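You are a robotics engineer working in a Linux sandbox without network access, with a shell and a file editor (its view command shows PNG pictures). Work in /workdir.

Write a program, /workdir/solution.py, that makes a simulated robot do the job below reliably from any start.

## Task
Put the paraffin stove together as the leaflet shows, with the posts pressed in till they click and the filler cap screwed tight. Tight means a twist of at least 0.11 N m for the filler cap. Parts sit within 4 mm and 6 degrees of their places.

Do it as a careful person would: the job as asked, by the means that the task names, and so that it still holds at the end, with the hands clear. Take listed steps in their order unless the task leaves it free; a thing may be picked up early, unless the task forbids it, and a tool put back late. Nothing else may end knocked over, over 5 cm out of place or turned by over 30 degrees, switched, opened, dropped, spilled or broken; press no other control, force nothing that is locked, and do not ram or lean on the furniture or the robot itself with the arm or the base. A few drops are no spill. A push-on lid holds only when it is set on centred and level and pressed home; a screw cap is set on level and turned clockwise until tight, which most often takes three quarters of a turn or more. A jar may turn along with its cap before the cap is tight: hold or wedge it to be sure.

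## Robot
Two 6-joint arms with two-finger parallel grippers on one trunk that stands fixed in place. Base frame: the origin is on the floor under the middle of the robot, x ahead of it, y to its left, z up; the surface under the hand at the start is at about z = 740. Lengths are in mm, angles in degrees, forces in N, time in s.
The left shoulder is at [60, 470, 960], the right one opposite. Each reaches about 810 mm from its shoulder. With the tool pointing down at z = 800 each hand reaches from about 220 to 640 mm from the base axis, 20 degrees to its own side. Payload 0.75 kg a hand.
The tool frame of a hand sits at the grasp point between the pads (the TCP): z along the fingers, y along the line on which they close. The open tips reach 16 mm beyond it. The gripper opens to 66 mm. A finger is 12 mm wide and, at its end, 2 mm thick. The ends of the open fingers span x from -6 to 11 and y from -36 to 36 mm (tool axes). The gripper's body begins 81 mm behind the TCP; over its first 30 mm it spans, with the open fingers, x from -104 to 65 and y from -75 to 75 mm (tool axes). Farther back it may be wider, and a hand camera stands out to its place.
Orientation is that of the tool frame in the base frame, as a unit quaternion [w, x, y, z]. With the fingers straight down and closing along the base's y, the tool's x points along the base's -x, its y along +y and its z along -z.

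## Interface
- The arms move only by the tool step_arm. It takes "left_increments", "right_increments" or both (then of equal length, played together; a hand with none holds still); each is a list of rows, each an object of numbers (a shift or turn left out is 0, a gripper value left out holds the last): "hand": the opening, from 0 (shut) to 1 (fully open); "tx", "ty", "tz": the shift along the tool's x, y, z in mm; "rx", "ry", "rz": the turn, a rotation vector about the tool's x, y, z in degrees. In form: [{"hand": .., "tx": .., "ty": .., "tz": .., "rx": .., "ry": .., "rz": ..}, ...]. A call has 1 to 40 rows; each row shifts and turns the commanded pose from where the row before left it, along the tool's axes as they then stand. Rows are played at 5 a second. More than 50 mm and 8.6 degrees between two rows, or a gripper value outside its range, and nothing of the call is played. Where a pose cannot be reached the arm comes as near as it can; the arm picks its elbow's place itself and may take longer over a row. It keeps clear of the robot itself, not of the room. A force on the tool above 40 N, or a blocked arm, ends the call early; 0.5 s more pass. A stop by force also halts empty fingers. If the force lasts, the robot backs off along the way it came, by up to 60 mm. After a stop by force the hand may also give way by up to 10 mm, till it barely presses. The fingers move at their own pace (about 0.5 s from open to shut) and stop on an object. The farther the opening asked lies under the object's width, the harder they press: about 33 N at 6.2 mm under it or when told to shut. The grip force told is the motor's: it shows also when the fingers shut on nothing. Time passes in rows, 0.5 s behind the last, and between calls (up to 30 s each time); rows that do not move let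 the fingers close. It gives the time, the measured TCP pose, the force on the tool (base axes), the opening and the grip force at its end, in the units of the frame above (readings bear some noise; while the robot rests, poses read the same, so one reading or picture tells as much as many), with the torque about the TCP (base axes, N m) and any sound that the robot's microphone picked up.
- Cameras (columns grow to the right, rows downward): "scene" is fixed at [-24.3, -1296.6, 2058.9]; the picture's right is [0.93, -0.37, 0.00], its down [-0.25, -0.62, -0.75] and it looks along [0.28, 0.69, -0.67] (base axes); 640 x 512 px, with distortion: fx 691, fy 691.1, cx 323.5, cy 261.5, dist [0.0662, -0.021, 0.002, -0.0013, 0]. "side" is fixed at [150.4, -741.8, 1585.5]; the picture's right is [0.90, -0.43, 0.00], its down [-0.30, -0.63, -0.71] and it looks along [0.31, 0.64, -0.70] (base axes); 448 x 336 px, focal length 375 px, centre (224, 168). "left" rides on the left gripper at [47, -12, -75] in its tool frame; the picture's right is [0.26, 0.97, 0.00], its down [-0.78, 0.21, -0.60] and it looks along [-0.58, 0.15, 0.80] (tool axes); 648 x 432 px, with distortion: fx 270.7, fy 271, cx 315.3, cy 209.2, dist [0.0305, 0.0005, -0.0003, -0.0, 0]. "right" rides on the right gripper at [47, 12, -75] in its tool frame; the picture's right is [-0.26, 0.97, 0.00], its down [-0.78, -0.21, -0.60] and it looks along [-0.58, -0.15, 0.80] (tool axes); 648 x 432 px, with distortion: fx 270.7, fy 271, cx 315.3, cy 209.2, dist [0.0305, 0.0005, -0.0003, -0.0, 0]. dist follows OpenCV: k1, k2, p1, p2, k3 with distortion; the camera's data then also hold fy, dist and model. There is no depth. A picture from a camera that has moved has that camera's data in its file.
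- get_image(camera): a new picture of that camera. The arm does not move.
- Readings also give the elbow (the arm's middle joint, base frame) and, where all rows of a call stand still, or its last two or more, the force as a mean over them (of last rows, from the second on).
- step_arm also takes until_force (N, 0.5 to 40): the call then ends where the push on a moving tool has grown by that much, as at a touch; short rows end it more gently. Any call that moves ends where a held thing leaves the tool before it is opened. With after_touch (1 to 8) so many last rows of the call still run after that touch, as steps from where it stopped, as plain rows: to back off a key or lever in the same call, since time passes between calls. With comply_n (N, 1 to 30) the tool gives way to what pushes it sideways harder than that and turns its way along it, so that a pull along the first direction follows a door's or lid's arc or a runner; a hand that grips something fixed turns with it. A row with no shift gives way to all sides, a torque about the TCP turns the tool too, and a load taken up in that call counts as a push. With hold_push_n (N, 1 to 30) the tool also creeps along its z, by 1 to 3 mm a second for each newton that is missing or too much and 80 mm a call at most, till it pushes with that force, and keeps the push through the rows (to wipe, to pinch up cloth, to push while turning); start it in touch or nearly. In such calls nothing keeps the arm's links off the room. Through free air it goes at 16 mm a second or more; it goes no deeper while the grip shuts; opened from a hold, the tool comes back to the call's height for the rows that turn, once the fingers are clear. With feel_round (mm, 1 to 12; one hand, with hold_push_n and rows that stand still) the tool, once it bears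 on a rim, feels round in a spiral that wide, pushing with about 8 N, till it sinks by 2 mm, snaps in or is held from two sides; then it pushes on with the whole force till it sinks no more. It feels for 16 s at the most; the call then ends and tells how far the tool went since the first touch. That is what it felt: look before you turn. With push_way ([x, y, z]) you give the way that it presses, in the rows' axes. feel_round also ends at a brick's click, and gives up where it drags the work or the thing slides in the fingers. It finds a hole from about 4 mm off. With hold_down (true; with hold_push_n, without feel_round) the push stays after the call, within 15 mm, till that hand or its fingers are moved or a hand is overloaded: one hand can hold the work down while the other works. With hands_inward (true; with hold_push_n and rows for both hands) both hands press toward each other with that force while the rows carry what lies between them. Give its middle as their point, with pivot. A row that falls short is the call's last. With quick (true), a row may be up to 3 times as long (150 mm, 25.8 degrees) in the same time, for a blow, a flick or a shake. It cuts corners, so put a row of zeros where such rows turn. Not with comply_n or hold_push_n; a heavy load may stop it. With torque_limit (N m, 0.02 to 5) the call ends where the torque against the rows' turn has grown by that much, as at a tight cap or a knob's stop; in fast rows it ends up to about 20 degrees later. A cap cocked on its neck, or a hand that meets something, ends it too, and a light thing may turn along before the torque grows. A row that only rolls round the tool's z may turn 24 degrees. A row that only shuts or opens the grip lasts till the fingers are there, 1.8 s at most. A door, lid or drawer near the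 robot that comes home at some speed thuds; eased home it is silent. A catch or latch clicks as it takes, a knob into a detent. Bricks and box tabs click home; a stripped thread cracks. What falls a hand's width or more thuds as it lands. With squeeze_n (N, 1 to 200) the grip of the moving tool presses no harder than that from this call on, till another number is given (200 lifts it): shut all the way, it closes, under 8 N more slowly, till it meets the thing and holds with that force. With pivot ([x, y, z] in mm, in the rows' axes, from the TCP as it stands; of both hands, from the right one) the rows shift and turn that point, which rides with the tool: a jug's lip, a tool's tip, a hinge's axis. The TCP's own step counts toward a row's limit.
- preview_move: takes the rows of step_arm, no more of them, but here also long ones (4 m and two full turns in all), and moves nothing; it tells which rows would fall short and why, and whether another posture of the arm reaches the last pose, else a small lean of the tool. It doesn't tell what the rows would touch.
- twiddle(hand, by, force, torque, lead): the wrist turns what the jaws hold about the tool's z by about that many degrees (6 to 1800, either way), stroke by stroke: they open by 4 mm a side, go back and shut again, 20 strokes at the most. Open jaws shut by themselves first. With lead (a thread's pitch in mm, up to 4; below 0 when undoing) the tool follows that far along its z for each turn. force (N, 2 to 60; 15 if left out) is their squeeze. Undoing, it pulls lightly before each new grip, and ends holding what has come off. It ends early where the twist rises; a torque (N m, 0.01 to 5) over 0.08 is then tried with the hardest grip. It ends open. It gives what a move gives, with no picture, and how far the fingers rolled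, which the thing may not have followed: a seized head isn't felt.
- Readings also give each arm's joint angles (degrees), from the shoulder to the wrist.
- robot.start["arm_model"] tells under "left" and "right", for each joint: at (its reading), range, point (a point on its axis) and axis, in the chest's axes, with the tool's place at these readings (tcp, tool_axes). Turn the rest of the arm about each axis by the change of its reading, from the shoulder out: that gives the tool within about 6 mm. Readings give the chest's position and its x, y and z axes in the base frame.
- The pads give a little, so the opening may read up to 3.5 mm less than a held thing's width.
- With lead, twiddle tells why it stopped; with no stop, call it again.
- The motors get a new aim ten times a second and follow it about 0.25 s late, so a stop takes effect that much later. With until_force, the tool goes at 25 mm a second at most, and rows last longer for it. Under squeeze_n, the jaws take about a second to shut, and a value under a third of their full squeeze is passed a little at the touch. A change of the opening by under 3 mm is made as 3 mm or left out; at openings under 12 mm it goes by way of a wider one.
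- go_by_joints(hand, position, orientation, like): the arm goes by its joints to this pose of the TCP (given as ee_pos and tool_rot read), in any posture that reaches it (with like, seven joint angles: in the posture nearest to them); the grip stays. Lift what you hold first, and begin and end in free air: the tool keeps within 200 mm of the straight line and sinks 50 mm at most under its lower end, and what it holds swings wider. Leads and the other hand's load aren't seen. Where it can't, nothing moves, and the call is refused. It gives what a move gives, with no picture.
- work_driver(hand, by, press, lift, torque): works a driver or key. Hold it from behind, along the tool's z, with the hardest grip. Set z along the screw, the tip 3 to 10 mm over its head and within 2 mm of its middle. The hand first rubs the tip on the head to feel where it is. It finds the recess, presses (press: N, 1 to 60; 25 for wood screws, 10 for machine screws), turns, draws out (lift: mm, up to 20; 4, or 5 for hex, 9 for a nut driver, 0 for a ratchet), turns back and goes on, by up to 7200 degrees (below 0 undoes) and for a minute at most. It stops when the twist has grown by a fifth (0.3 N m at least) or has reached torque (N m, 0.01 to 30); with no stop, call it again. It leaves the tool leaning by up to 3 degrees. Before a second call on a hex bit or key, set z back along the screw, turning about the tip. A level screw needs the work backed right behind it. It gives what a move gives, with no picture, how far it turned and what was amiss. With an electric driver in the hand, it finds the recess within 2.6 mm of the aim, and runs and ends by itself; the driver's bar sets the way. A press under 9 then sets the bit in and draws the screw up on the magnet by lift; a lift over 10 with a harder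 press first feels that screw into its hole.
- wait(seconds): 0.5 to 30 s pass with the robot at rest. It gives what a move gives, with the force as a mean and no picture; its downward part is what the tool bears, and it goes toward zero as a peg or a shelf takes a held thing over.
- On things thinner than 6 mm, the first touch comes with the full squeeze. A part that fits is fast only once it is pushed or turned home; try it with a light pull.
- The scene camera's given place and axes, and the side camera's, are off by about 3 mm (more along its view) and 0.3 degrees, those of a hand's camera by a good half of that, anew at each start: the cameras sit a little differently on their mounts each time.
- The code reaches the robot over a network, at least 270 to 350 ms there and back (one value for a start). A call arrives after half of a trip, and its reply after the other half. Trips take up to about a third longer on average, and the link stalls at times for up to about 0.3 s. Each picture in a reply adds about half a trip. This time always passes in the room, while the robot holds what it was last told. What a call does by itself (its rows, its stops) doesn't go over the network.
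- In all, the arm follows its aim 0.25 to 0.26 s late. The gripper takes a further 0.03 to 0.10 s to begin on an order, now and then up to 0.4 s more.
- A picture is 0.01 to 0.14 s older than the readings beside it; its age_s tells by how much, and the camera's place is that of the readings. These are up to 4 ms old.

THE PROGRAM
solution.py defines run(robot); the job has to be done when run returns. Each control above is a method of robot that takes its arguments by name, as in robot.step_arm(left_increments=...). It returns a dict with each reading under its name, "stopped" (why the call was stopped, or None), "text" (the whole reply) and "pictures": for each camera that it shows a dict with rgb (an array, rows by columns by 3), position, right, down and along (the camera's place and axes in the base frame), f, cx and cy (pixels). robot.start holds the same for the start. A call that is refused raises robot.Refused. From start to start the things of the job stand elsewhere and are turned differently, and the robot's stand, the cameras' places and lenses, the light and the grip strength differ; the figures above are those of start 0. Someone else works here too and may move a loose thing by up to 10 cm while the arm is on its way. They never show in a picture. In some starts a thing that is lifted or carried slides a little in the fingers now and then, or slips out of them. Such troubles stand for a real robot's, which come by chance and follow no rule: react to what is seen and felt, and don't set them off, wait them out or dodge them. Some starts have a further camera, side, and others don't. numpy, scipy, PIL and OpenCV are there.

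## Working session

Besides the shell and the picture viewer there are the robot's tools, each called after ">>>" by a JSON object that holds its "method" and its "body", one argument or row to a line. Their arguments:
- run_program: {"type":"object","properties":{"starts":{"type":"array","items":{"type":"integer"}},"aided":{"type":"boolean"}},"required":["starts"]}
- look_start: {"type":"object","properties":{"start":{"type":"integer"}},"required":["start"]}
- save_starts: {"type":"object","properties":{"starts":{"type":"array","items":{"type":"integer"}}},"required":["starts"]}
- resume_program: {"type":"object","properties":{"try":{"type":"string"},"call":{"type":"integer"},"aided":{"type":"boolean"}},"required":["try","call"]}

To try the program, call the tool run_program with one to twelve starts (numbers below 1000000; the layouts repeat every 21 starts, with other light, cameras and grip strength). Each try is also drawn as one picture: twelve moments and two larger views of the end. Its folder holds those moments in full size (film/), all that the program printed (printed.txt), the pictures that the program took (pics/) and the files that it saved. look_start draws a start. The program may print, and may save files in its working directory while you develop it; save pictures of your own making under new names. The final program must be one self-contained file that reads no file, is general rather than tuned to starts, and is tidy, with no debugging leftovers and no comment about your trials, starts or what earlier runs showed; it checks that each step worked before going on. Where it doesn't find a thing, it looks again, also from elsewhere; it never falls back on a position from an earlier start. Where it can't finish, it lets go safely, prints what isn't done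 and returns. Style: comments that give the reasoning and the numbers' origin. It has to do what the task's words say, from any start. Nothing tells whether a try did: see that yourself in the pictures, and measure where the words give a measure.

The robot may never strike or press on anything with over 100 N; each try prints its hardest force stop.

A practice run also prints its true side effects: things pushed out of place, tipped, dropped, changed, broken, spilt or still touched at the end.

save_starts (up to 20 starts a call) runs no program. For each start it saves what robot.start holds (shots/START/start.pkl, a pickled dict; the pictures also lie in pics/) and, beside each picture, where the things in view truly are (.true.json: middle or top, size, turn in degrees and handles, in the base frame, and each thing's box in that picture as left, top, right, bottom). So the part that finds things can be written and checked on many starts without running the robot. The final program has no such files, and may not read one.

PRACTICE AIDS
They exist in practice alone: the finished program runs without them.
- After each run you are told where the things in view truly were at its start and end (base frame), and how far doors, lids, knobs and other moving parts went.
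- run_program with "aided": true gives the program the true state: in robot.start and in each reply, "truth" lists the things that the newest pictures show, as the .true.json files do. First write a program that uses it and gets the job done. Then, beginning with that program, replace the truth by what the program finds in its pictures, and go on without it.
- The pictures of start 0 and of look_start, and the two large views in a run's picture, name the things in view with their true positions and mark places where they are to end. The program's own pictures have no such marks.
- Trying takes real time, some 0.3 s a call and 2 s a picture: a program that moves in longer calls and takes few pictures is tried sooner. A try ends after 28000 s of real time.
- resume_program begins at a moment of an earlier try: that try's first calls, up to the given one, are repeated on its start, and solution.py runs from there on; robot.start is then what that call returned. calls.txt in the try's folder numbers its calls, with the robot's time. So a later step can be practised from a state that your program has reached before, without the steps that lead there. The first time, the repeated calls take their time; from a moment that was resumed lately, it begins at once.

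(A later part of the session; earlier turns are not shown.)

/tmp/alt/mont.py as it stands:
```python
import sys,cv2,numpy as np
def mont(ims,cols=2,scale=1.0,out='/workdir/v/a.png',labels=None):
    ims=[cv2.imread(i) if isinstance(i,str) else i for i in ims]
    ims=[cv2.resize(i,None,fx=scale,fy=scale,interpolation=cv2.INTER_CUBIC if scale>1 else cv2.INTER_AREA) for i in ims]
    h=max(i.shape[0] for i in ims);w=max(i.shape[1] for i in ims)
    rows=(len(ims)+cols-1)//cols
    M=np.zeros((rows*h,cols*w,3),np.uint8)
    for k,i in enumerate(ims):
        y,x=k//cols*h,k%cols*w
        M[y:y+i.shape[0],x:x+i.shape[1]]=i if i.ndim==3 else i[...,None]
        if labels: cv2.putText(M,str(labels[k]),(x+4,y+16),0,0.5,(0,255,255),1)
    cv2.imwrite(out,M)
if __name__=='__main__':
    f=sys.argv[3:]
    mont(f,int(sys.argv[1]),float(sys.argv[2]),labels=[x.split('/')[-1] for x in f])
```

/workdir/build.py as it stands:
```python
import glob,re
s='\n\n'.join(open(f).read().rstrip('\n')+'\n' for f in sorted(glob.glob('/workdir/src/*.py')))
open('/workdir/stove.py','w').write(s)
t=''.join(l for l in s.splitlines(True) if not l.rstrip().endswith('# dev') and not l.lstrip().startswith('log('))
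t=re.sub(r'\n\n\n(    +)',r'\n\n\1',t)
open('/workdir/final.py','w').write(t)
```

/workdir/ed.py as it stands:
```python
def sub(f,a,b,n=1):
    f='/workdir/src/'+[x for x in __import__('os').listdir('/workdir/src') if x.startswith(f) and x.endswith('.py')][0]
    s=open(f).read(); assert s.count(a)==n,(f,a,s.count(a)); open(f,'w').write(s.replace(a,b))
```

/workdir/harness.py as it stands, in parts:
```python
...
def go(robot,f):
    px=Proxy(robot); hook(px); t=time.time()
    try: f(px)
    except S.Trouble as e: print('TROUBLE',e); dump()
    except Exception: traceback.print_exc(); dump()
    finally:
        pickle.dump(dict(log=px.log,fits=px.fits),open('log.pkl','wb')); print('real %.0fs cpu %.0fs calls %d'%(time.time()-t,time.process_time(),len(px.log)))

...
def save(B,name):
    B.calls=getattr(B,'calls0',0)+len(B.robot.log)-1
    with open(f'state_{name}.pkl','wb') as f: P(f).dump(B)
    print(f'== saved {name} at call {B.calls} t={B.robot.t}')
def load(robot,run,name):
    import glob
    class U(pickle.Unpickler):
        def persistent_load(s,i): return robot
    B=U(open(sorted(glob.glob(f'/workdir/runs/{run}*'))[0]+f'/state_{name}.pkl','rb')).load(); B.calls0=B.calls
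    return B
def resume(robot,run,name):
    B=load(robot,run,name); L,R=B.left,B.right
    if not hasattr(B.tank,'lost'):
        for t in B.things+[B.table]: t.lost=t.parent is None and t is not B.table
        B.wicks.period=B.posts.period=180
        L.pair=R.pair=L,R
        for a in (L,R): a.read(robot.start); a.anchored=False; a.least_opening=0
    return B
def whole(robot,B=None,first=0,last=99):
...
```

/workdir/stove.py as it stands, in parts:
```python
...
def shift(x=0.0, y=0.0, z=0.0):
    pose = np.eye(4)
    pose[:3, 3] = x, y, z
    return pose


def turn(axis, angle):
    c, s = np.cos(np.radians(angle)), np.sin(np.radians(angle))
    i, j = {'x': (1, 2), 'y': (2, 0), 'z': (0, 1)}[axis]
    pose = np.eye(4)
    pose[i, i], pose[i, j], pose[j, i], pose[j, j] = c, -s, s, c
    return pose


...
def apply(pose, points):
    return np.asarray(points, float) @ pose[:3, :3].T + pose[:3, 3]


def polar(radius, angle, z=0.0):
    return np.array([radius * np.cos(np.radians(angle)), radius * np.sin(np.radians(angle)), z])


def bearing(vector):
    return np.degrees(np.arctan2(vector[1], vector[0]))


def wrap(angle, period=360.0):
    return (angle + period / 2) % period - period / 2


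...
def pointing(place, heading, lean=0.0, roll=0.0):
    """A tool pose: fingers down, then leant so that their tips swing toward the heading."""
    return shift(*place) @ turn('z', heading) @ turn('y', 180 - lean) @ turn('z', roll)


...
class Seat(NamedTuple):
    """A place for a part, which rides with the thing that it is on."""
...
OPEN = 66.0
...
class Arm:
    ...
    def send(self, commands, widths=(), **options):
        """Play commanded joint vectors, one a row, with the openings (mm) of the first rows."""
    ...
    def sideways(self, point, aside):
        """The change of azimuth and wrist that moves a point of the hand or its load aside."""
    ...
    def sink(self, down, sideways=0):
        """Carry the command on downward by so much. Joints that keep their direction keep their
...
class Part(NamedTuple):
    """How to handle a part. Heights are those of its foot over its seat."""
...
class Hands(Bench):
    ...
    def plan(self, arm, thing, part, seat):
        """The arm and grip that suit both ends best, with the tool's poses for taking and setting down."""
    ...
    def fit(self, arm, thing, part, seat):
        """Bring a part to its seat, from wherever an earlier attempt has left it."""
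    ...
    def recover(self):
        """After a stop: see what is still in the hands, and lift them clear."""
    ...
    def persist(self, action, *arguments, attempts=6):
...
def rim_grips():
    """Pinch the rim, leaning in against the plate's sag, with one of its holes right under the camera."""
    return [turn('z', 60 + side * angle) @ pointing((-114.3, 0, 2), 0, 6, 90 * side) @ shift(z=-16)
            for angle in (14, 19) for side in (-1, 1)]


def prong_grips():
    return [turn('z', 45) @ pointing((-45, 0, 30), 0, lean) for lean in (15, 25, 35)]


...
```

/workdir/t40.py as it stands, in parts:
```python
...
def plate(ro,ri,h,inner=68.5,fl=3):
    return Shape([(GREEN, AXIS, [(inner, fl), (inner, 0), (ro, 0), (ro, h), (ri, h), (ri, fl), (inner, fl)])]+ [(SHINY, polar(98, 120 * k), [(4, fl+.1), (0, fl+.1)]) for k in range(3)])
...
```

```bash
cd /workdir; cat src/h_steps.py; cat lg.py; cat rep.sh
```

```text
# ---------------------------------------------------------------- the job

def leaning(place, leans):
    return [pointing(place, 0, lean) for lean in leans]


def wall_grips(radius):
    """One finger inside a tube and one outside, 15 mm deep, leaning along the wall."""
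    return [grip for side in (-1, 1) for grip in leaning((0, side * radius, 82), (20, 26, 32, 38))]


def rim_grips():
    """Pinch the rim, leaning in against the plate's sag, with one of its holes right under the camera."""
    return [turn('z', 60 + side * angle) @ pointing((-114.3, 0, 2), 0, 6, 90 * side) @ shift(z=-16)
            for angle in (14, 19) for side in (-1, 1)]


def prong_grips():
    return [turn('z', 45) @ pointing((-45, 0, 30), 0, lean) for lean in (15, 25, 35)]


CAP_PART = Part([pointing((0, 0, 20), 0)], opening=50, width=32.8, squeeze=15, release=42, hover=22, entry=6, play=0.8, watch=0)
WICK_PART = Part(leaning((0, 0, 98), (32, 38, 44, 50)), opening=24, width=8, squeeze=20, release=18,
                 hover=112, entry=95, play=0.9, watch=220, stop=34)
NARROW_PART = Part(leaning((0, 0, 70), (26, 32, 38, 44)), opening=OPEN, width=57, squeeze=20, release=OPEN,
                   hover=48, entry=6, play=1.5, watch=230)
WIDE_PART = Part(wall_grips(47), opening=22, width=3, squeeze=30, release=12, hover=100, entry=9, play=1.0, watch=230, tips=True)
JACKET_PART = WIDE_PART._replace(grips=wall_grips(65), entry=7, play=1.2)
SPREADER_PART = Part(leaning((-4, 0, 28.5), (28, 34, 40)), opening=34, width=14, squeeze=20, release=26,
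                     hover=24, entry=6, play=1.2, watch=230)
POST_PART = Part(leaning((0, 0, 118), (26, 32, 38, 44)), opening=26, width=10, squeeze=40, release=20,
                 hover=40, entry=18, play=0.8, watch=230, stop=-8, push=30)
PLATE_PART = Part(rim_grips(), opening=15, width=3, squeeze=200, release=12, hover=46, entry=14, play=1.2, watch=310, deep=True, tips=True)
SUPPORT_PART = Part(prong_grips(), opening=26, width=6, squeeze=200, release=18, hover=40, entry=11, play=1.5, watch=280, tips=True)
POST_FOOT = 55.5


class Assembly(Hands):

    def __init__(self, robot):
        super().__init__(robot)
        self.cap, self.plate = self.new('filler cap', CAP), self.new('drip plate', PLATE, 120)
        self.wicks = self.new('wick rack', rack_shape(WICK_RACK, wick_pieces, WICK_HOLES), 180)
        self.posts = self.new('post rack', rack_shape(POST_RACK, post_pieces, POST_HOLES), 180)
        self.narrow, self.wide = self.new('narrow sleeve', NARROW), self.new('wide sleeve', WIDE)
        self.jacket, self.spreader = self.new('heat jacket', JACKET), self.new('flame spreader', SPREADER)
        self.support = self.new('pot support', SUPPORT, 90)

    def scores(self, count):  # dev
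        return [round(float(x['score']), 2) for x in self.robot.fits[-count:]]  # dev

    def look_round(self):
        self.calibrate()
        self.survey(self.right, [self.narrow, self.wide, self.jacket, self.spreader, self.support])
        self.travel(self.right, self.home(self.right))
        self.survey(self.left, [self.cap, self.wicks, self.posts, self.plate])

    def place(self, arm, thing, part, x=0.0, y=0.0, z=0.0):
        self.persist(self.fit, arm, thing, part, Seat(self.tank, shift(x, y, z)))
        if thing.name in ('heat jacket', 'post', 'drip plate'):
            self.tank.marks.append(thing)

    def hold_tank(self, arm, work):
        """Press the shut fingers on the tank's shoulder, across from the neck, so that it cannot turn."""
        spots = (apply(self.tank.pose(), polar(100, angle * arm.side, 55)) for angle in (40, 55, 70, 85))
        options = [(0, pointing(spot, arm.heading(spot) + swing, lean) @ shift(z=-16.5))
                   for spot in spots for swing in (-30, -15, 0, 15, 30) for lean in (20, 30, 40)]
        hand = np.vstack([self.other(arm).body, finger_points(42)])
        taken = np.vstack([apply(shift(z=z) @ work @ turn('z', roll), hand) for z in (0, 50) for roll in (-20, 20)])
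        pose = self.best_beside(arm, options, 0, taken, [self.tank])
        self.travel(arm, shift(z=18) @ pose, width=0)
        start = arm.pose()[2, 3]  # dev
        free_force = self.touch(arm, pose[:3, 3])
        self.bear_down(arm, arm.pose()[:3, 3], free_force + 14)
        log('hold tank', arm.q.round(), start - arm.pose()[2, 3], arm.force)
        if arm.force[2] < free_force + 10:
            raise Trouble('the tank could not be held')

    def tighten_cap(self):
        """Turn in strokes of 40 degrees, which is all the room that the burner leaves the fingers. Their
        squeeze limits the twist: they slip at 0.17 to 0.3 N m, before the thread or the tank gives."""
        arm, holder, seat = self.left, self.right, Seat(self.tank, shift(*NECK[:2], 57.3))
        grip = pointing((0, 0, 23), 0, 0, -20)
        if self.tank.lost:
            self.find(self.tank)
        self.travel(arm, shift(z=40) @ seat.pose() @ grip, width=CAP_PART.release)
        self.look(arm, CAP_PART)
        self.hold_tank(holder, seat.pose() @ grip @ turn('z', 20))
        self.look(arm, CAP_PART)
        arm.move(seat.pose() @ grip, speed=14)
        arm.settle(seat.pose() @ grip, 1.5)
        start, stroke, squeeze, twists, tight = arm.command, 40, 12, [], 0
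        while tight < 2 and len(twists) < 36:
            drift = arm.pose()[2, 3] - (seat.pose() @ grip)[2, 3]
            if drift > 2:
                start = start + 0.4 * drift * (arm.solve(shift(z=-1) @ arm.pose()) - arm.q)
            arm.send([arm.command, start, start, start + np.eye(6)[5] * stroke], [CAP_PART.release, None, 0], squeeze_n=squeeze)
            twists.append(arm.torque[2])
            # The wrist's own friction shows in the first, free turns.
            twist = twists[-1] - min(np.median(twists[:7]), 0.05)
            log(len(twists), twists[-1], round(twist, 2), arm.opening, (inv(seat.pose()) @ arm.pose())[:3, 3], holder.force)
            # With a noise of 0.025 N m, one high reading or two fair ones prove the 0.11 N m.
            tight += int(twist > 0.13) + int(twist > 0.17)
            # Fingers that slip far walk off the cap, so the last strokes are short.
            stroke, squeeze = (15, min(squeeze + 2, 18)) if twist > 0.07 else (40, squeeze)
        arm.relax(CAP_PART.release)
        arm.move(shift(z=45) @ arm.pose(), speed=16)
        holder.move(shift(z=40) @ holder.pose(), speed=16)
        if tight < 2:
            raise Trouble('the filler cap did not get tight')
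        self.cap.put(self.tank, seat.frame, (0.5, 0.5, 3, 0.5, 0.5, 0))
        self.verify(arm, self.cap, CAP_PART, seat)

    def screw_on_cap(self):
        self.place(self.left, self.cap, CAP_PART, *NECK[:2], 64)
        self.persist(self.tighten_cap, attempts=3)

    def draw_rod(self, rack, half, pieces, holes, name):
        """Single out the rod nearest to the left arm."""
        if rack.lost:
            self.find(rack)
        holes.sort(key=lambda hole: norm(apply(rack.pose(), hole) - self.left.base[:3, 3]))
        rod = self.new(name, Shape(pieces()))
        rod.put(rack, shift(*holes.pop(0)), (0.3, 0.3, 0.3, 0.7, 0.7, 0))
        rack.shape = rack_shape(half, pieces, holes)
        return rod

    def put_in_wicks(self):
        holes = list(WICK_HOLES)
        for tube in TUBES:
            self.place(self.left, self.draw_rod(self.wicks, WICK_RACK, wick_pieces, holes, 'wick'), WICK_PART, *tube[:2], 6)

    def put_on_burner(self):
        self.place(self.right, self.narrow, NARROW_PART, z=DECK)
        self.place(self.right, self.wide, WIDE_PART, z=DECK)
        self.place(self.right, self.jacket, JACKET_PART, z=DECK)
        self.place(self.right, self.spreader, SPREADER_PART, z=DECK + 73)

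    def press_in_posts(self):
        holes = list(POST_HOLES)
        for socket in SOCKETS:
            self.place(self.left, self.draw_rod(self.posts, POST_RACK, post_pieces, holes, 'post'), POST_PART, *socket[:2], POST_FOOT)

    def put_on_plate(self):
        self.place(self.left, self.plate, PLATE_PART, z=POST_FOOT + 122)

    def put_on_support(self):
        self.place(self.right, self.support, SUPPORT_PART, z=POST_FOOT + 125)

    def steps(self):
        return [('finding the parts', self.look_round), ('filler cap', self.screw_on_cap), ('wicks', self.put_in_wicks),
                ('sleeves, jacket and spreader', self.put_on_burner), ('posts', self.press_in_posts),
                ('drip plate', self.put_on_plate), ('pot support', self.put_on_support)]

    def clear_hands(self):
        for arm in (self.left, self.right):
            self.travel(arm, self.home(arm), width=OPEN)


def run(robot):
    job = Assembly(robot)
    steps = job.steps()
    try:
        while steps:
            steps[0][1]()
            steps.pop(0)
        print('The stove is put together.')
    except Trouble as trouble:
        print(f'Stopped, as {trouble}. Not done: {"; ".join(name for name, _ in steps)}.')
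    try:
        job.persist(job.clear_hands, attempts=3)
    except Trouble as trouble:
        print(f'The hands are not clear, as {trouble}.')
import pickle,glob,cv2,numpy as np,stove as S
from mont import mont
np.set_printoptions(precision=2,suppress=True,linewidth=200)
def rundir(r): return sorted(glob.glob(f'/workdir/runs/{r}*'))[0]
class Run:
    def __init__(s,r):
        s.d=rundir(r); D=pickle.load(open(s.d+'/log.pkl','rb')); s.log=D['log']; s.fits=D['fits']; s.D=D
        s.pc=[e for e in s.log if e[0]=='get_image']; f=sorted(glob.glob(s.d+'/pics/*.png')); s.files=f[len(f)-len(s.pc):]
    def bgr(s,n): return cv2.imread(s.files[n-1])
    def picture(s,n):
        e=s.pc[n-1]; p=dict(e[2]['pictures'][e[1]['camera']]); p['rgb']=s.bgr(n)[...,::-1].copy(); return p
    def view(s,n,free=None):
        class A:
            q=None; opening=66; belief=S.Belief(); mount=np.eye(4); mount_errors=belief.add(np.zeros(6))
            def pose(s,x=None,q=None): return S.shift(0,0,0)
        h=S.View.hide; S.View.hide=lambda *a:None; v=S.View(s.picture(n),A(),A()); S.View.hide=h
        if free is not None: v.free=np.unpackbits(free).reshape(v.free.shape).astype(np.float32)
        return v
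    def show(s,f,size=420,pose=None,prior=True,full=False,draw=True):
        v=s.view(f['n'],f['free']); T=f['pose']@S.to_pose(f['change']) if pose is None else pose
        E=S.Edges(v,f['shape'],T,f['others']); E0=S.Edges(v,f['shape'],f['pose'],f['others'])
        uv=np.vstack([E.pixels,E0.pixels]) 
        if not len(uv) or full: uv=np.array([[0,0],[648,432.]])
        c=(uv.max(0)+uv.min(0))/2; hw=max((uv.max(0)-uv.min(0)).max()/2*(1 if full else 1.1)+(0 if full else 8),35)
        k=size/2/hw; M=np.array([[k,0,size/2-k*c[0]],[0,k,size/2-k*c[1]]]); im=cv2.warpAffine(s.bgr(f['n']),M,(size,size),flags=cv2.INTER_CUBIC)
        for e,col in ([(E0,(255,255,0))] if prior else [])+[(E,(255,0,255))]:
            for u in (e.pixels@M[:,:2].T+M[:,2]) if draw else (): cv2.circle(im,(int(u[0]*16),int(u[1]*16)),13,col,-1,cv2.LINE_AA,4)
        cv2.putText(im,f"{f['n']} {f['arm'][0]} {f['name']} {f['score']:.2f}",(4,14),0,.5,(0,255,255),1); return im
#!/bin/bash
# short report of runs
for d in /workdir/runs/$1*; do echo "#### $d"; grep -i 'Trying\|TROUBLE\|Error\|Traceback\|== saved\|^real\|stopped\|thud\|crack\|pop\|Stopped\|not clear\|put together' $d/printed.txt | grep -v "^stopped" | cut -c1-${2:-150} | awk '/== saved/{printf "%s@%s ",$3,$6; next} {print}'; done
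```

```bash
cd /workdir; grep -il "slipped\|left the tool\|leaves" runs/*/printed.txt; grep -i "slipped\|left the tool" runs/*/printed.txt | cut -c1-260 | head -20; ls runs | tail -30; cat solution.py | head -60
```

```text
runs/018_start9/printed.txt
runs/020_start0/printed.txt
runs/021_start0/printed.txt
runs/023_start0/printed.txt
runs/030_start0/printed.txt
runs/031_start0/printed.txt
runs/037_start3/printed.txt
runs/037_start4/printed.txt
runs/041_start5/printed.txt
runs/018_start9/printed.txt:  [126] !! step_arm stopped in row 5 (left hand): the held thing left the tool; the commanded pose is now the measured one ['stopped in row 5 (left hand): the held thing left the tool; the commanded pose is now the measured one']
runs/020_start0/printed.txt:  [25] !! step_arm stopped in row 1 (left hand): the held thing left the tool; the commanded pose is now the measured one ['stopped in row 1 (left hand): the held thing left the tool; the commanded pose is now the measured one']
runs/021_start0/printed.txt:  [39] !! step_arm stopped in row 2 (left hand): the held thing left the tool; the commanded pose is now the measured one ['stopped in row 2 (left hand): the held thing left the tool; the commanded pose is now the measured one']
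runs/023_start0/printed.txt:  [9] !! step_arm stopped in row 9 (right hand): the held thing left the tool; the commanded pose is now the measured one ['stopped in row 9 (right hand): the held thing left the tool; the commanded pose is now the measured one']
runs/030_start0/printed.txt:  [9] !! step_arm stopped in row 7 (left hand): the held thing left the tool; the commanded pose is now the measured one ['stopped in row 7 (left hand): the held thing left the tool; the commanded pose is now the measured one']
runs/030_start0/printed.txt:TROUBLE stopped in row 7 (left hand): the held thing left the tool; the commanded pose is now the measured one
runs/031_start0/printed.txt:  [58] !! step_arm stopped in row 4 (left hand): the held thing left the tool; the commanded pose is now the measured one ['stopped in row 4 (left hand): the held thing left the tool; the commanded pose is now the measured one']
runs/031_start0/printed.txt:stopped in row 4 (left hand): the held thing left the tool; the commanded pose is now the measured one
runs/031_start0/printed.txt:  [92] !! step_arm stopped in row 4 (left hand): the held thing left the tool; the commanded pose is now the measured one ['stopped in row 4 (left hand): the held thing left the tool; the commanded pose is now the measured one']
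runs/031_start0/printed.txt:stopped in row 4 (left hand): the held thing left the tool; the commanded pose is now the measured one
runs/037_start3/printed.txt:  [391] !! step_arm stopped in row 6 (right hand): the held thing left the tool; the commanded pose is now the measured one ['stopped in row 6 (right hand): the held thing left the tool; the commanded pose is now the measured one']
runs/037_start3/printed.txt:Trying again, as stopped in row 6 (right hand): the held thing left the tool; the commanded pose is now the measured one.
runs/037_start4/printed.txt:  [99] !! step_arm stopped in row 12 (left hand): the held thing left the tool; the commanded pose is now the measured one ['stopped in row 12 (left hand): the held thing left the tool; the commanded pose is now the measured one']
runs/037_start4/printed.txt:Trying again, as stopped in row 12 (left hand): the held thing left the tool; the commanded pose is now the measured one.
runs/037_start4/printed.txt:  [149] !! step_arm stopped in row 12 (left hand): the held thing left the tool; the commanded pose is now the measured one ['stopped in row 12 (left hand): the held thing left the tool; the commanded pose is now the measured one']
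runs/037_start4/printed.txt:TROUBLE stopped in row 12 (left hand): the held thing left the tool; the commanded pose is now the measured one
runs/041_start5/printed.txt:  [11] !! step_arm stopped in row 5 (left hand): the held thing left the tool; the commanded pose is now the measured one ['stopped in row 5 (left hand): the held thing left the tool; the commanded pose is now the measured one']
runs/041_start5/printed.txt:stopped in row 5 (left hand): the held thing left the tool; the commanded pose is now the measured one
016_start9
017_start9
018_start9
019_start0
020_start0
021_start0
022_start0
023_start0
024_start0
025_start0
026_start0
027_start0
028_start0
029_start0
030_start0
031_start0
032_start0
033_start0
034_start0
035_start2
036_start2
037_start3
037_start4
037_start5
037_start6
038_start7
038_start8
039_start7
040_start5
041_start5
import sys; sys.path.insert(0,'/workdir')
from harness import *
def trial(B,arm,thing,part,seat):
    def tell(tag):
        v=B.photo(arm); ok=B.sight([v],thing,S.SLID)
        print(tag,ok,B.belief.x[thing.index],'open',arm.opening,'F',arm.force,arm.torque,[(t['centre'],t['yaw'],t['tilt']) for t in B.robot.truth if t['name']==thing.name],'believed',thing.pose()[:3,3],S.tilt(thing.pose()).round(1))
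    arm,take,put=B.plan(arm,thing,part,seat); origin=thing.pose()
    B.take(arm,thing,part,S.inv(thing.pose())@take); tell('lifted')
    p=arm.pose()
    for k in range(2):
        arm.move(S.shift(0,0,40)@p,S.shift(-10,20*arm.side,0)@p,S.shift(0,0,40)@p,p,speed=45); tell('shaken')
    arm.read(B.robot.wait(seconds=30)); arm.read(B.robot.wait(seconds=30)); tell('waited')
    pose=origin@S.inv(thing.relative()); arm.move(S.shift(z=10)@pose,speed=14); B.touch(arm,pose[:3,3])
    arm.held=None; arm.relax(part.release); thing.put(B.table,S.inv(B.table.pose())@origin,(3,3,.3,.1,.1,2)); arm.move(S.shift(z=45)@arm.pose(),speed=16)
def f(robot):
    B=resume(robot,'037_start5','s4'); L,R=B.left,B.right
    grips=[S.turn('z',60+side*angle)@S.pointing((-92.5,0,-0.8),0,-2,90*side)@S.shift(z=-16) for angle in (14,19) for side in (-1,1)]
    part=S.PLATE_PART._replace(grips=grips,opening=62,width=48,release=58)
    try: trial(B,L,B.plate,part,S.Seat(B.tank,S.shift(z=177.5)))
    except S.Trouble as e: print(e); B.recover()
    grips=[S.turn('z',45)@S.pointing((-62.5,0,29),90*side,lean) for lean in (0,15,25,35) for side in (-1,1)]
    part=S.SUPPORT_PART._replace(grips=grips,opening=66,width=59,release=66)
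    trial(B,R,B.support,part,S.Seat(B.tank,S.shift(z=180.5)))
def run(robot): go(robot,f)
```

```bash
cd /workdir; cat runs/040_start5/printed.txt | cut -c1-330 | head -120
```

```text
plan drip plate left 14.4 6.0 [  1.  31. 122.  -9.  25.  -3.] [-41.  41.  60.   1.  73. -60.]
miss [-0.87  1.88  0.49] [ 0.38 -0.02 -0.16  0.25  0.65  0.1 ] [ 0.25 -0.77 -0.18  0.02]
miss [-2.86  0.25 -0.7 ] [ 0.24 -0.1   0.37  0.13  0.19 -0.14] [ 0.24 -0.71 -0.19  0.05]
miss [-0.37 -0.2   0.5 ] [ 0.19 -0.15  0.14  0.17  0.48 -0.12] [ 0.22 -0.69 -0.2   0.04]
grasp [-0.28  1.04 -4.16] opening 2.4 [0.55, 0.55]
hangs [ 0.65 -0.05  1.85 -1.89 -4.41  3.89] [0.63, 0.64]
   evidence drip plate 0.15 1 1.1 best 3.0
   evidence drip plate 1 1 22.9 best 3.0
held drip plate [ 0.01 -1.83 -1.49 -7.77  0.06  4.04] [0.31, 0.31, 0.35, 0.04] [489.33  28.47   3.76]
  lower -0.5,0.9,1.6 -0.9,0.7,-0.7 -0.6,-0.3,-0.6 -0.5,-0.8,-1.4 0.9,-1.1,-5.4/2 0.9,-0.9,-6.3/2 -0.7,1.5,-11.5 -0.6,0.5,-12.8 0.4,-0.8,-13.4 0.9,-1.0,-14.8/12 z -0.8 tilt 0.3 [-1.1  3.2 11.1]
   evidence drip plate 0.15 1 0.3 best 3.0
   evidence drip plate 1 1 23.7 best 3.0
   evidence drip plate 1 -1 26.8 best 23.7
held drip plate [-1.03 -1.11 -1.38 -4.45  3.49  3.72] [0.33, 0.34, 0.33, 0.37] [489.82  27.92   3.58]
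  highest side [ 1.17 -0.67  5.69] 9.8
Trying again, as the drip plate did not go in.
   evidence drip plate 0.15 1 -4.0 best 3.0
   evidence drip plate 1 1 24.9 best 3.0
held drip plate [ -1.58  -2.8   -0.75 -11.22   4.22   4.34] [0.32, 0.33, 0.34, 0.01] [490.05  27.96   3.42]
  lower -1.0,-0.2,6.0 -0.8,0.3,3.6/2 0.6,0.7,-0.1 0.1,0.5,-2.1 0.2,-0.9,-3.6 -0.2,-0.9,-5.9/3 -1.4,0.6,-8.7 -1.1,-0.1,-10.2 -0.3,-0.8,-12.2/2 -0.0,-0.9,-12.4/3 1.7,-0.7,-13.2/14 z 0.8 tilt 0.8 [-4.4  3.2 10.8]
   evidence drip plate 0.15 1 7.9 best 3.0
   evidence drip plate 1 1 27.6 best 7.9
   evidence drip plate 1 -1 29.3 best 27.6
held drip plate [-2.65 -2.25 -0.96 -8.75  7.18  3.89] [0.35, 0.44, 0.43, 0.37] [490.51  27.4    3.21]
  highest side [ 1.54 -0.19  5.69] 9.4
Trying again, as the drip plate did not go in.
held drip plate [-2.42 -2.37 -0.9  -9.05  7.3   4.28] [0.3, 0.38, 0.43, 0.3] [490.72  27.48   3.16]
  lower -1.0,0.6,9.0 -0.4,0.1,4.4 -0.1,-0.7,3.8 0.9,0.4,0.7 -0.6,0.3,-2.6 0.1,0.5,-5.7 0.3,0.5,-7.0 -0.1,-0.4,-10.1 0.8,0.1,-12.3 1.4,-0.3,-12.5/13 z 1.5 tilt 0.5 [-2.5  2.  11.5]
held drip plate [-2.3  -2.3  -0.99 -8.35  8.09  4.13] [0.37, 0.43, 0.44, 0.37] [490.9   27.45   3.14]
  highest side [ 1.5  -0.62  2.69] 2.8
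check drip plate [ 1.3  -0.4   1.19  0.11 -0.35  0.24] [0.36, 0.39, 0.4, 0.34]
== saved s5 at call 548 t=1078.0
plan pot support right -1.6 35.0 [   6.   49.   92.   26.   68. -150.] [50. 44. 60. -1. 41.  3.]
miss [ 1.03  1.41 -1.33] [ 0.38  0.23 -0.33 -0.3  -0.19  0.18] [ 0.25 -0.37  0.01  0.16]
grasp [ 0.82 -1.52  1.05] opening 5.6 [0.34, 0.34]
   evidence pot support 0.15 1 -6.1 best 3.0
hangs [-0.  0.  0. -0. -0. -0.] [0.04, 0.04]
   evidence tank 0.15 1 -34.6 best 3.0
Trying again, as the tank is not where it should be.
Trying again, as the tank was not found.
Trying again, as the tank was not found.
Trying again, as the tank was not found.
Trying again, as the tank was not found.
TROUBLE the tank was not found
== saved end at call 778 t=1672.5
real 993s cpu 52s calls 299
```

```bash
cd /workdir; python3 - <<'E'
from ed import sub
sub('h','''    return [turn('z', 45) @ pointing((-45, 0, 30), 0, lean) for lean in (15, 25, 35)]''',
'''    """Take a prong end to end: the ring then hangs under the line between the pads, and cannot swing."""
    return [turn('z', 45) @ pointing((-62.5, 0, 29), 90 * side, lean) for lean in (0, 15, 25, 35) for side in (-1, 1)]''')
sub('h','''SUPPORT_PART = Part(prong_grips(), opening=26, width=6, squeeze=200, release=18, hover=40, entry=11, play=1.5, watch=280, tips=True)''',
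'''SUPPORT_PART = Part(prong_grips(), opening=OPEN, width=59, squeeze=200, release=OPEN,
                    hover=40, entry=11, play=1.5, watch=280, tips=True)''')
sub('h','''PLATE_PART = Part(rim_grips(), opening=15, width=3, squeeze=200, release=12, hover=46, entry=14, play=1.2, watch=310, deep=True, tips=True)''',
'''PLATE_PART = Part(rim_grips(), opening=15, width=3, squeeze=200, release=12,
                  hover=60, entry=14, play=1.2, watch=310, deep=True, tips=True, rock=1.3)''')
sub('g','''    tips: bool = False   # it tips in the grip before a snag can be felt
''','''    tips: bool = False   # it tips in the grip before a snag can be felt
    rock: float = 0.0    # degrees to turn it to and fro, till its far holes find their spigots
''')
sub('g','''may sag by 5 degrees''','''may sag by 9 degrees''')
sub('g','''0.09 * norm''','''0.15 * norm''')
sub('d','''    def sideways(self, point, aside):
        """The change of azimuth and wrist that moves a point of the hand or its load aside."""
        pose = self.pose()
''','''    def sideways(self, point, aside, twist=0.0):
        """The change of azimuth and wrist that moves a point of the hand or its load aside, and turns
        an upright hand about that point."""
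        pose = self.pose()
        aside = aside + (point - apply(pose @ turn('z', -twist) @ inv(pose), point))[:2]
''')
sub('d','''        change[0] += np.degrees(across / norm(point[:2] - self.base[:2, 3]))
''','''        change[0] += np.degrees(across / norm(point[:2] - self.base[:2, 3]))
        change[5] -= twist
''')
sub('d','''    def press(self, force''','''    def rock(self, angle):
        """Roll the wrist to either side and back."""
        self.way[5] = 0
        self.send([self.command + np.eye(6)[5] * angle * share for share in (1, 1, 0, -1, -1, 0)])

    def press(self, force''')
sub('g','''            if part.tips and 2.5 < z < part.entry - 1:
                # Circling lets it slip off a rim or a spigot's flat tip.
                down, aside = 2, aside + polar(1.5, 100 * step)[:2]
            arm.sink(down, arm.sideways(thing.pose()[:3, 3], aside))
''','''            if part.tips and 2.5 < z < part.entry - 1:
                # Circling lets it slip off a rim or a spigot's flat tip.
                down, aside = 2, aside + polar(1.5, 100 * step)[:2]
            twist = -0.6 * wrap(bearing((inv(seat.pose()) @ thing.pose())[:, 0]), thing.period) if part.rock else 0
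            trace[-1] += f'y{twist / -0.6:.1f}' if part.rock else ''  # dev
            arm.sink(down, arm.sideways(thing.pose()[:3, 3], aside, twist))
            if part.rock and z < part.entry - 1:
                arm.rock(part.rock)
''')
E
python3 build.py
cat > solution.py <<'E'
import sys; sys.path.insert(0,'/workdir')
from harness import *
def f(robot):
    B=resume(robot,'037_start5','s4'); L,R=B.left,B.right
    def truth(tag,name): print('TRUTH',tag,[(t['name'],t['centre'],t['yaw'],t['tilt']) for t in B.robot.truth if t['name'] in (name,'stove tank','tank')])
    part=S.PLATE_PART; seat=S.Seat(B.tank,S.shift(z=S.POST_FOOT+122))
    origin=B.plate.pose()
    for k in range(4):
        try:
            if k==0: B.fit(L,B.plate,part,seat)
            else:
                if not L.held:
                    arm,take,put=B.plan(L,B.plate,part,seat); B.take(L,B.plate,part,S.inv(B.plate.pose())@take)
                B.fit(L,B.plate,part,seat)
            print('OK',k)
        except S.Trouble as e:
            print('FAILED',k,e); B.recover()
        truth(k,'drip plate')
    if L.held: B.persist(B.fit,L,B.plate,part,seat)
    B.tank.marks.append(B.plate); save(B,'s5')
    whole(robot,B,6)
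def run(robot): go(robot,f)
E
cat runs/037_start5/calls.txt | sed -n 478,484p; python3 - <<'E'
import json,glob
print([ (t['name']) for t in json.load(open(glob.glob('/workdir/shots/5/pics/*scene.true.json')[0]))] if glob.glob('/workdir/shots/5/pics/*scene.true.json') else glob.glob('/workdir/shots/5/*'))
E
```

```text
478 967.9 s step_arm
479 968.3 s get_image
480 968.8 s get_image
481 978.8 s step_arm
482 979.1 s get_image
483 981.5 s step_arm
484 983.2 s step_armTraceback (most recent call last):
  File "<stdin>", line 2, in <module>
TypeError: string indices must be integers, not 'str'
```

>>> {"method": "resume_program", "body": {
  "try": "037_start5",
  "call": 480,
  "aided": true
}}

```text
start 5: the program ran to its end; ended at 1696 s after 372 calls; force stops 0; side effects: none; picture: runs/042_start5/film.png
truly, at the start (base frame, mm): stove tank middle [488.0, 28.0, 790.0], turned -87.0 degrees; wick middle [559.0, 293.0, 803.0], turned -71.0 degrees; wick middle [570.0, 261.0, 803.0], turned -71.0 degrees; wick middle [581.0, 229.0, 803.0], turned -71.0 degrees; wick middle [592.0, 197.0, 803.0], turned -71.0 degrees; wick middle [593.0, 305.0, 803.0], turned -71.0 degrees; wick middle [604.0, 273.0, 803.0], turned -71.0 degrees; wick middle [615.0, 241.0, 803.0], turned -71.0 degrees; wick middle [626.0, 209.0, 803.0], turned -71.0 degrees; narrow sleeve middle [408.0, -160.0, 780.0], turned -79.0 degrees; wide sleeve middle [545.0, -387.0, 780.0], turned -111.0 degrees; heat jacket middle [543.0, -210.0, 780.0], turned -95.0 degrees; flame spreader middle [312.0, -154.0, 752.0], turned -101.0 degrees; drip plate middle [391.0, 352.0, 748.0], turned -90.0 degrees; pot support middle [356.0, -328.0, 756.0], turned -85.0 degrees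; post middle [608.0, 473.0, 814.0], turned -113.0 degrees
truly, at the end (base frame, mm): stove tank middle [485.0, 33.0, 790.0], turned -84.0 degrees; narrow sleeve middle [485.0, 33.0, 872.0], turned -153.0 degrees; wide sleeve middle [486.0, 34.0, 872.0], turned -170.0 degrees; heat jacket middle [486.0, 33.0, 872.0], turned -103.0 degrees; flame spreader middle [486.0, 34.0, 916.0], turned 128.0 degrees; drip plate middle [485.0, 32.0, 926.0], turned -84.0 degrees; pot support middle [356.0, -328.0, 756.0], turned -85.0 degrees; post middle [444.0, -57.0, 864.0], turned -71.0 degrees; post middle [427.0, 112.0, 864.0], turned 155.0 degrees; post middle [582.0, 43.0, 864.0], turned 157.0 degrees; filler cap middle [390.0, 23.0, 805.0], turned 6.0 degrees; post block middle [595.0, 444.0, 760.0], turned -112.0 degrees
0.31] [488.48  29.67   3.86]
held drip plate [-1.04  0.79  2.16 13.31 10.1   2.63] [0.33, 0.39, 0.41, 0.31] [488.46  29.87   3.91]
  lower 0.6,1.9,10.3y-0.1 -0.4,0.0,8.3y-0.1 0.7,-2.0,7.4y-0.1 0.1,2.6,1.3y0.5 0.5,0.3,2.6y0.1 -0.2,-0.2,1.5y0.0 0.2,-0.6,-0.6/4y-0.1 -0.6,-1.0,-1.4/4y-0.2 0.1,-0.7,-3.6/3y0.6 -1.1,-1.0,-9.3/2y-0.2 -1.3,-0.2,-12.7y0.3 -1.5,-0.4,-15.2y-0.4 -1.2,-0.5,-16.4/3 z -2.4 tilt 0.4 [-3.9  0.9  1.4]
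   evidence drip plate 0.15 1 -15.3 best 3.0
   evidence drip plate 1 1 32.5 best 3.0
held drip plate [-0.18  0.16  3.18  4.65 15.2   4.4 ] [0.35, 0.38, 0.06, 0.35] [488.87  29.66   3.94]
  highest side [ 0.81  0.46 13.74] 20.4
FAILED 3 the drip plate did not go in
TRUTH 3 [('stove tank', [488.0, 29.0, 790.0], -86.0, 0), ('drip plate', [488.0, 29.0, 939.0], -86.0, 10)]
   evidence drip plate 0.15 1 -7.6 best 3.0
   evidence drip plate 1 1 38.1 best 3.0
   evidence drip plate 1 -1 39.3 best 38.1
held drip plate [-0.2   0.5   2.94 11.81 14.51  3.27] [0.3, 0.42, 0.42, 0.31] [488.77  29.66   3.9 ]
held drip plate [-0.43  1.1   3.41 13.52 14.42  3.04] [0.33, 0.42, 0.42, 0.32] [488.76  29.63   3.89]
  lower 1.1,-0.0,13.6y0.2 0.9,0.7,10.0y0.1 -0.5,-0.0,6.9y-0.0 -0.2,-0.1,3.5y0.1 -0.0,-0.2,0.2y0.2 0.7,1.1,-2.3y0.1 -2.3,0.9,-7.4y-0.2 -2.3,-1.0,-8.4y-0.3 0.2,-0.3,-8.8y-0.0 0.3,0.6,-11.4y-0.0 -0.3,-0.3,-12.5y-0.1 -1.1,-1.3,-13.4/4y-0.5 -2.5,-2.1,-16.5/5 z -2.5 tilt 0.3 [-2.3  1.3  4.1]
   evidence drip plate 0.15 1 -10.8 best 3.0
   evidence drip plate 1 1 30.5 best 3.0
held drip plate [-1.1   0.03  5.27  5.29 21.71  4.4 ] [0.32, 0.35, 0.15, 0.32] [488.97  29.45   3.9 ]
  highest side [ 0.42 -0.76 11.64] 22.9
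Trying again, as the drip plate did not go in.
   evidence tank 1 1 62.3 best 32.8
   evidence drip plate 0.15 1 -14.4 best 3.0
   evidence drip plate 1 1 45.4 best 3.0
held drip plate [-3.25  1.68  5.59 20.51 21.13 -0.46] [0.29, 0.47, 0.08, 0.29] [485.12  33.13   5.97]
  [181] !! step_arm stopped in row 5 (left hand): the held thing left the tool; the commanded pose is now the measured one ['stopped in row 5 (left hand): the held thing left the tool; the commanded pose is now the measured one']
Trying again, as stopped in row 5 (left hand): the held thing left the tool; the commanded pose is now the measured one.
Trying again, as the drip plate was not found.
Trying again, as the drip plate was not found.
Trying again, as the drip plate was not found.
TROUBLE the drip plate was not found
== saved end at call 852 t=1695.7
real 930s cpu 39s calls 373
```

```bash
cd /workdir; cat runs/042_start5/printed.txt | cut -c1-400 | head -70
```

```text
plan drip plate left 14.4 6.0 [  1.  31. 122.  -9.  25.  -3.] [-41.  41.  60.   1.  73. -60.]
miss [-1.46  2.59  0.06] [ 0.53 -0.   -0.03  0.17  0.51  0.29] [ 0.27 -0.76 -0.17 -0.  ]
miss [-0.81 -0.56  0.15] [ 0.07 -0.08  0.05  0.4   0.36 -0.47] [ 0.26 -0.76 -0.18 -0.01]
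grasp [ 1.54  1.1  -4.05] opening 2.4 [0.55, 0.55]
hangs [ 0.98 -0.06  3.76 -3.07 -2.79  4.4 ] [0.6, 0.6]
   evidence drip plate 0.15 1 2.7 best 3.0
   evidence drip plate 1 1 22.8 best 3.0
held drip plate [ 0.96 -2.25 -1.16 -9.99  0.73  4.38] [0.3, 0.31, 0.31, 0.03] [489.02  28.61   3.83]
held drip plate [  0.7   -2.5   -0.6  -11.22   0.82   4.44] [0.33, 0.4, 0.41, 0.33] [489.23  28.66   3.86]
  lower -2.5,0.7,2.5y-0.3 -2.2,1.2,2.3y-0.3 2.8,0.3,4.3y0.9 -1.6,0.4,2.2y-0.4 1.6,-1.2,3.7y0.5 -2.2,0.2,1.5y-0.5 1.6,0.6,1.9y0.9 1.0,-1.3,1.6y-0.5 0.6,-1.0,-0.5y-0.0 -1.0,-0.0,-6.0y0.3 -2.5,-0.1,-9.6y-0.3 -1.8,-1.7,-9.9y-0.1 0.5,-0.7,-11.8y-0.1 0.9,-0.9,-12.1/5 z 1.9 tilt 0.6 [-1.9  1.8  2.2]
held drip plate [  0.84  -2.54  -0.82 -10.86   1.16   4.42] [0.37, 0.43, 0.43, 0.37] [489.31  28.41   3.71]
  highest side [ 1.32 -0.9   2.38] 1.9
check drip plate [ 1.4  -0.44  0.98  0.17 -0.44  0.25] [0.37, 0.41, 0.39, 0.35]
OK 0
TRUTH 0 [('stove tank', [489.0, 28.0, 790.0], -86.0, 0), ('drip plate', [491.0, 27.0, 926.0], -87.0, 0)]
plan drip plate left 14.2 6.0 [-50.  39.  64.   6.  71.  77.] [-50.  39.  64.   6.  71.  77.]
miss [-0.4   1.59  0.23] [-0.04 -0.51  0.81  0.35 -0.58 -0.38] [ 0.42 -0.5  -0.18  0.09]
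miss [-0.7   0.45  1.95] [-0.07 -0.51  0.45  0.22 -0.1   0.09] [ 0.34 -0.43 -0.22  0.06]
miss [ 1.44 -0.79 -1.46] [-0.01  0.08 -0.06  0.28 -0.05 -0.39] [ 0.36 -0.44 -0.21  0.06]
grasp [ 0.12  0.64 -2.46] opening 3.1 [0.43, 0.42]
   evidence drip plate 0.15 1 3.9 best 3.0
   evidence drip plate 1 1 11.2 best 3.9
hangs [0.55 0.72 1.67 9.62 1.4  1.07] [0.17, 0.28]
   evidence drip plate 1 1 34.8 best 29.3
held drip plate [ 0.38  2.29  0.27 11.12  1.5   1.52] [0.28, 0.39, 0.39, 0.28] [488.26  28.79   3.88]
held drip plate [ 0.41  2.4   0.81 11.08  1.62  1.58] [0.34, 0.37, 0.39, 0.33] [488.34  29.08   3.92]
  lower -0.8,0.1,9.2y0.2 -0.5,0.2,7.5y0.2 1.0,0.1,3.4y0.2 -0.0,0.6,0.7y0.0 -0.0,0.5,-1.5y-0.0 0.2,2.2,-7.0y0.3 -1.6,0.2,-8.9y-0.4 -1.0,-0.6,-9.7y-0.1 1.4,-0.3,-11.4y0.3 0.5,-0.5,-12.6/3y-0.2 1.0,-0.4,-14.0/5 z 0.0 tilt 0.1 [-2.2 -0.5  2.8]
   evidence drip plate 0.15 1 -7.5 best 3.0
   evidence drip plate 1 1 33.3 best 3.0
held drip plate [0.69 1.49 0.84 7.13 3.49 2.41] [0.35, 0.39, 0.38, 0.33] [488.39  28.94   3.9 ]
  highest side [ 1.66 -0.34  7.01] 9.1
FAILED 1 the drip plate did not go in
TRUTH 1 [('stove tank', [488.0, 29.0, 790.0], -86.0, 0), ('drip plate', [489.0, 28.0, 932.0], -86.0, 5)]
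   evidence drip plate 0.15 1 -4.3 best 3.0
   evidence drip plate 1 1 35.3 best 3.0
   evidence drip plate 1 -1 35.9 best 35.3
held drip plate [ 0.45  1.83  0.92 12.09  3.62  2.06] [0.29, 0.39, 0.39, 0.29] [488.4   29.07   3.91]
held drip plate [ 0.42  2.17  1.27 12.4   3.7   2.1 ] [0.33, 0.41, 0.43, 0.33] [488.41  29.38   3.97]
  lower -0.5,0.1,12.2y0.2 -0.4,0.1,9.0y-0.2 1.4,0.7,6.2y0.2 -0.4,-0.1,3.8y0.0 0.8,-0.1,1.4y-0.2 0.8,0.8,-2.3y0.4 -2.2,1.4,-7.7y-0.0 -1.2,-0.3,-8.2y-0.2 0.3,0.8,-11.0y0.4 0.2,0.2,-11.9y-0.4 0.4,0.0,-13.3/4y0.1 0.5,-0.4,-13.5/3y0.2 -0.3,-0.9,-16.2/4 z -2.2 tilt 0.2 [-2.6  2.4  2.2]
   evidence drip plate 0.15 1 -14.6 best 3.0
   evidence drip plate 1 1 26.5 best 3.0
held drip plate [0.24 0.3  2.33 3.01 9.57 3.21] [0.33, 0.31, 0.14, 0.33] [488.72  29.38   4.06]
  highest side [ 0.98  0.4  14.85] 23.0
FAILED 2 the drip plate did not go in
TRUTH 2 [('stove tank', [488.0, 29.0, 790.0], -86.0, 0), ('drip plate', [487.0, 29.0, 940.0], -86.0, 11)]
   evidence drip plate 0.15 1 -10.9 best 3.0
   evidence drip plate 1 1 37.3 best 3.0
   evidence drip plate 1 -1 38.8 best 37.3
held drip plate [-0.22  0.31  2.24 12.9  10.09  2.8 ] [0.3, 0.41, 0.42, 0.31] [488.48  29.67   3.86]
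held drip plate [-1.04  0.79  2.16 13.31 10.1   2.63] [0.33, 0.39, 0.41, 0.31] [488.46  29.87   3.91]
  lower 0.6,1.9,10.3y-0.1 -0.4,0.0,8.3y-0.1 0.7,-2.0,7.4y-0.1 0.1,2.6,1.3y0.5 0.5,0.3,2.6y0.1 -0.2,-0.2,1.5y0.0 0.2,-0.6,-0.6/4y-0.1 -0.6,-1.0,-1.4/4y-0.2 0.1,-0.7,-3.6/3y0.6 -1.1,-1.0,-9.3/2y-0.2 -1.3,-0.2,-12.7y0.3 -1.5,-0.4,-15.2y-0.4 -1.2,-0.5,-16.4/3 z -2.4 tilt 0.4 [-3.9  0.9  1.4]
   evidence drip plate 0.15 1 -15.3 best 3.0
   evidence drip plate 1 1 32.5 best 3.0
held drip plate [-0.18  0.16  3.18  4.65 15.2   4.4 ] [0.35, 0.38, 0.06, 0.35] [488.87  29.66   3.94]
  highest side [ 0.81  0.46 13.74] 20.4
FAILED 3 the drip plate did not go in
TRUTH 3 [('stove tank', [488.0, 29.0, 790.0], -86.0, 0), ('drip plate', [488.0, 29.0, 939.0], -86.0, 10)]
   evidence drip plate 0.15 1 -7.6 best 3.0
   evidence drip plate 1 1 38.1 best 3.0
   evidence drip plate 1 -1 39.3 best 38.1
held drip plate [-0.2   0.5   2.94 11.81 14.51  3.27] [0.3, 0.42, 0.42, 0.31] [488.77  29.66   3.9 ]
held drip plate [-0.43  1.1   3.41 13.52 14.42  3.04] [0.33, 0.42, 0.42, 0.32] [488.76  29.63   3.89]
  lower 1.1,-0.0,13.6y0.2 0.9,0.7,10.0y0.1 -0.5,-0.0,6.9y-0.0 -0.2,-0.1,3.5y0.1 -0.0,-0.2,0.2y0.2 0.7,1.1,-2.3y0.1 -2.3,0.9,-7.4y-0.2 -2.3,-1.0,-8.4y-0.3 0.2,-0.3,-8.8y-0.0 0.3,0.6,-11.4y-0.0 -0.3,-0.3,-12.5y-0.1 -1.1,-1.3,-13.4/4y-0.5 -2.5,-2.1,-16.5/5 z -2.5 tilt 0.3 [-2.3  1.3  4.1]
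   evidence drip plate 0.15 1 -10.8 best 3.0
   evidence drip plate 1 1 30.5 best 3.0
held drip plate [-1.1   0.03  5.27  5.29 21.71  4.4 ] [0.32, 0.35, 0.15, 0.32] [488.97  29.45   3.9 ]
  highest side [ 0.42 -0.76 11.64] 22.9
Trying again, as the drip plate did not go in.
   evidence tank 1 1 62.3 best 32.8
   evidence drip plate 0.15 1 -14.4 best 3.0
```

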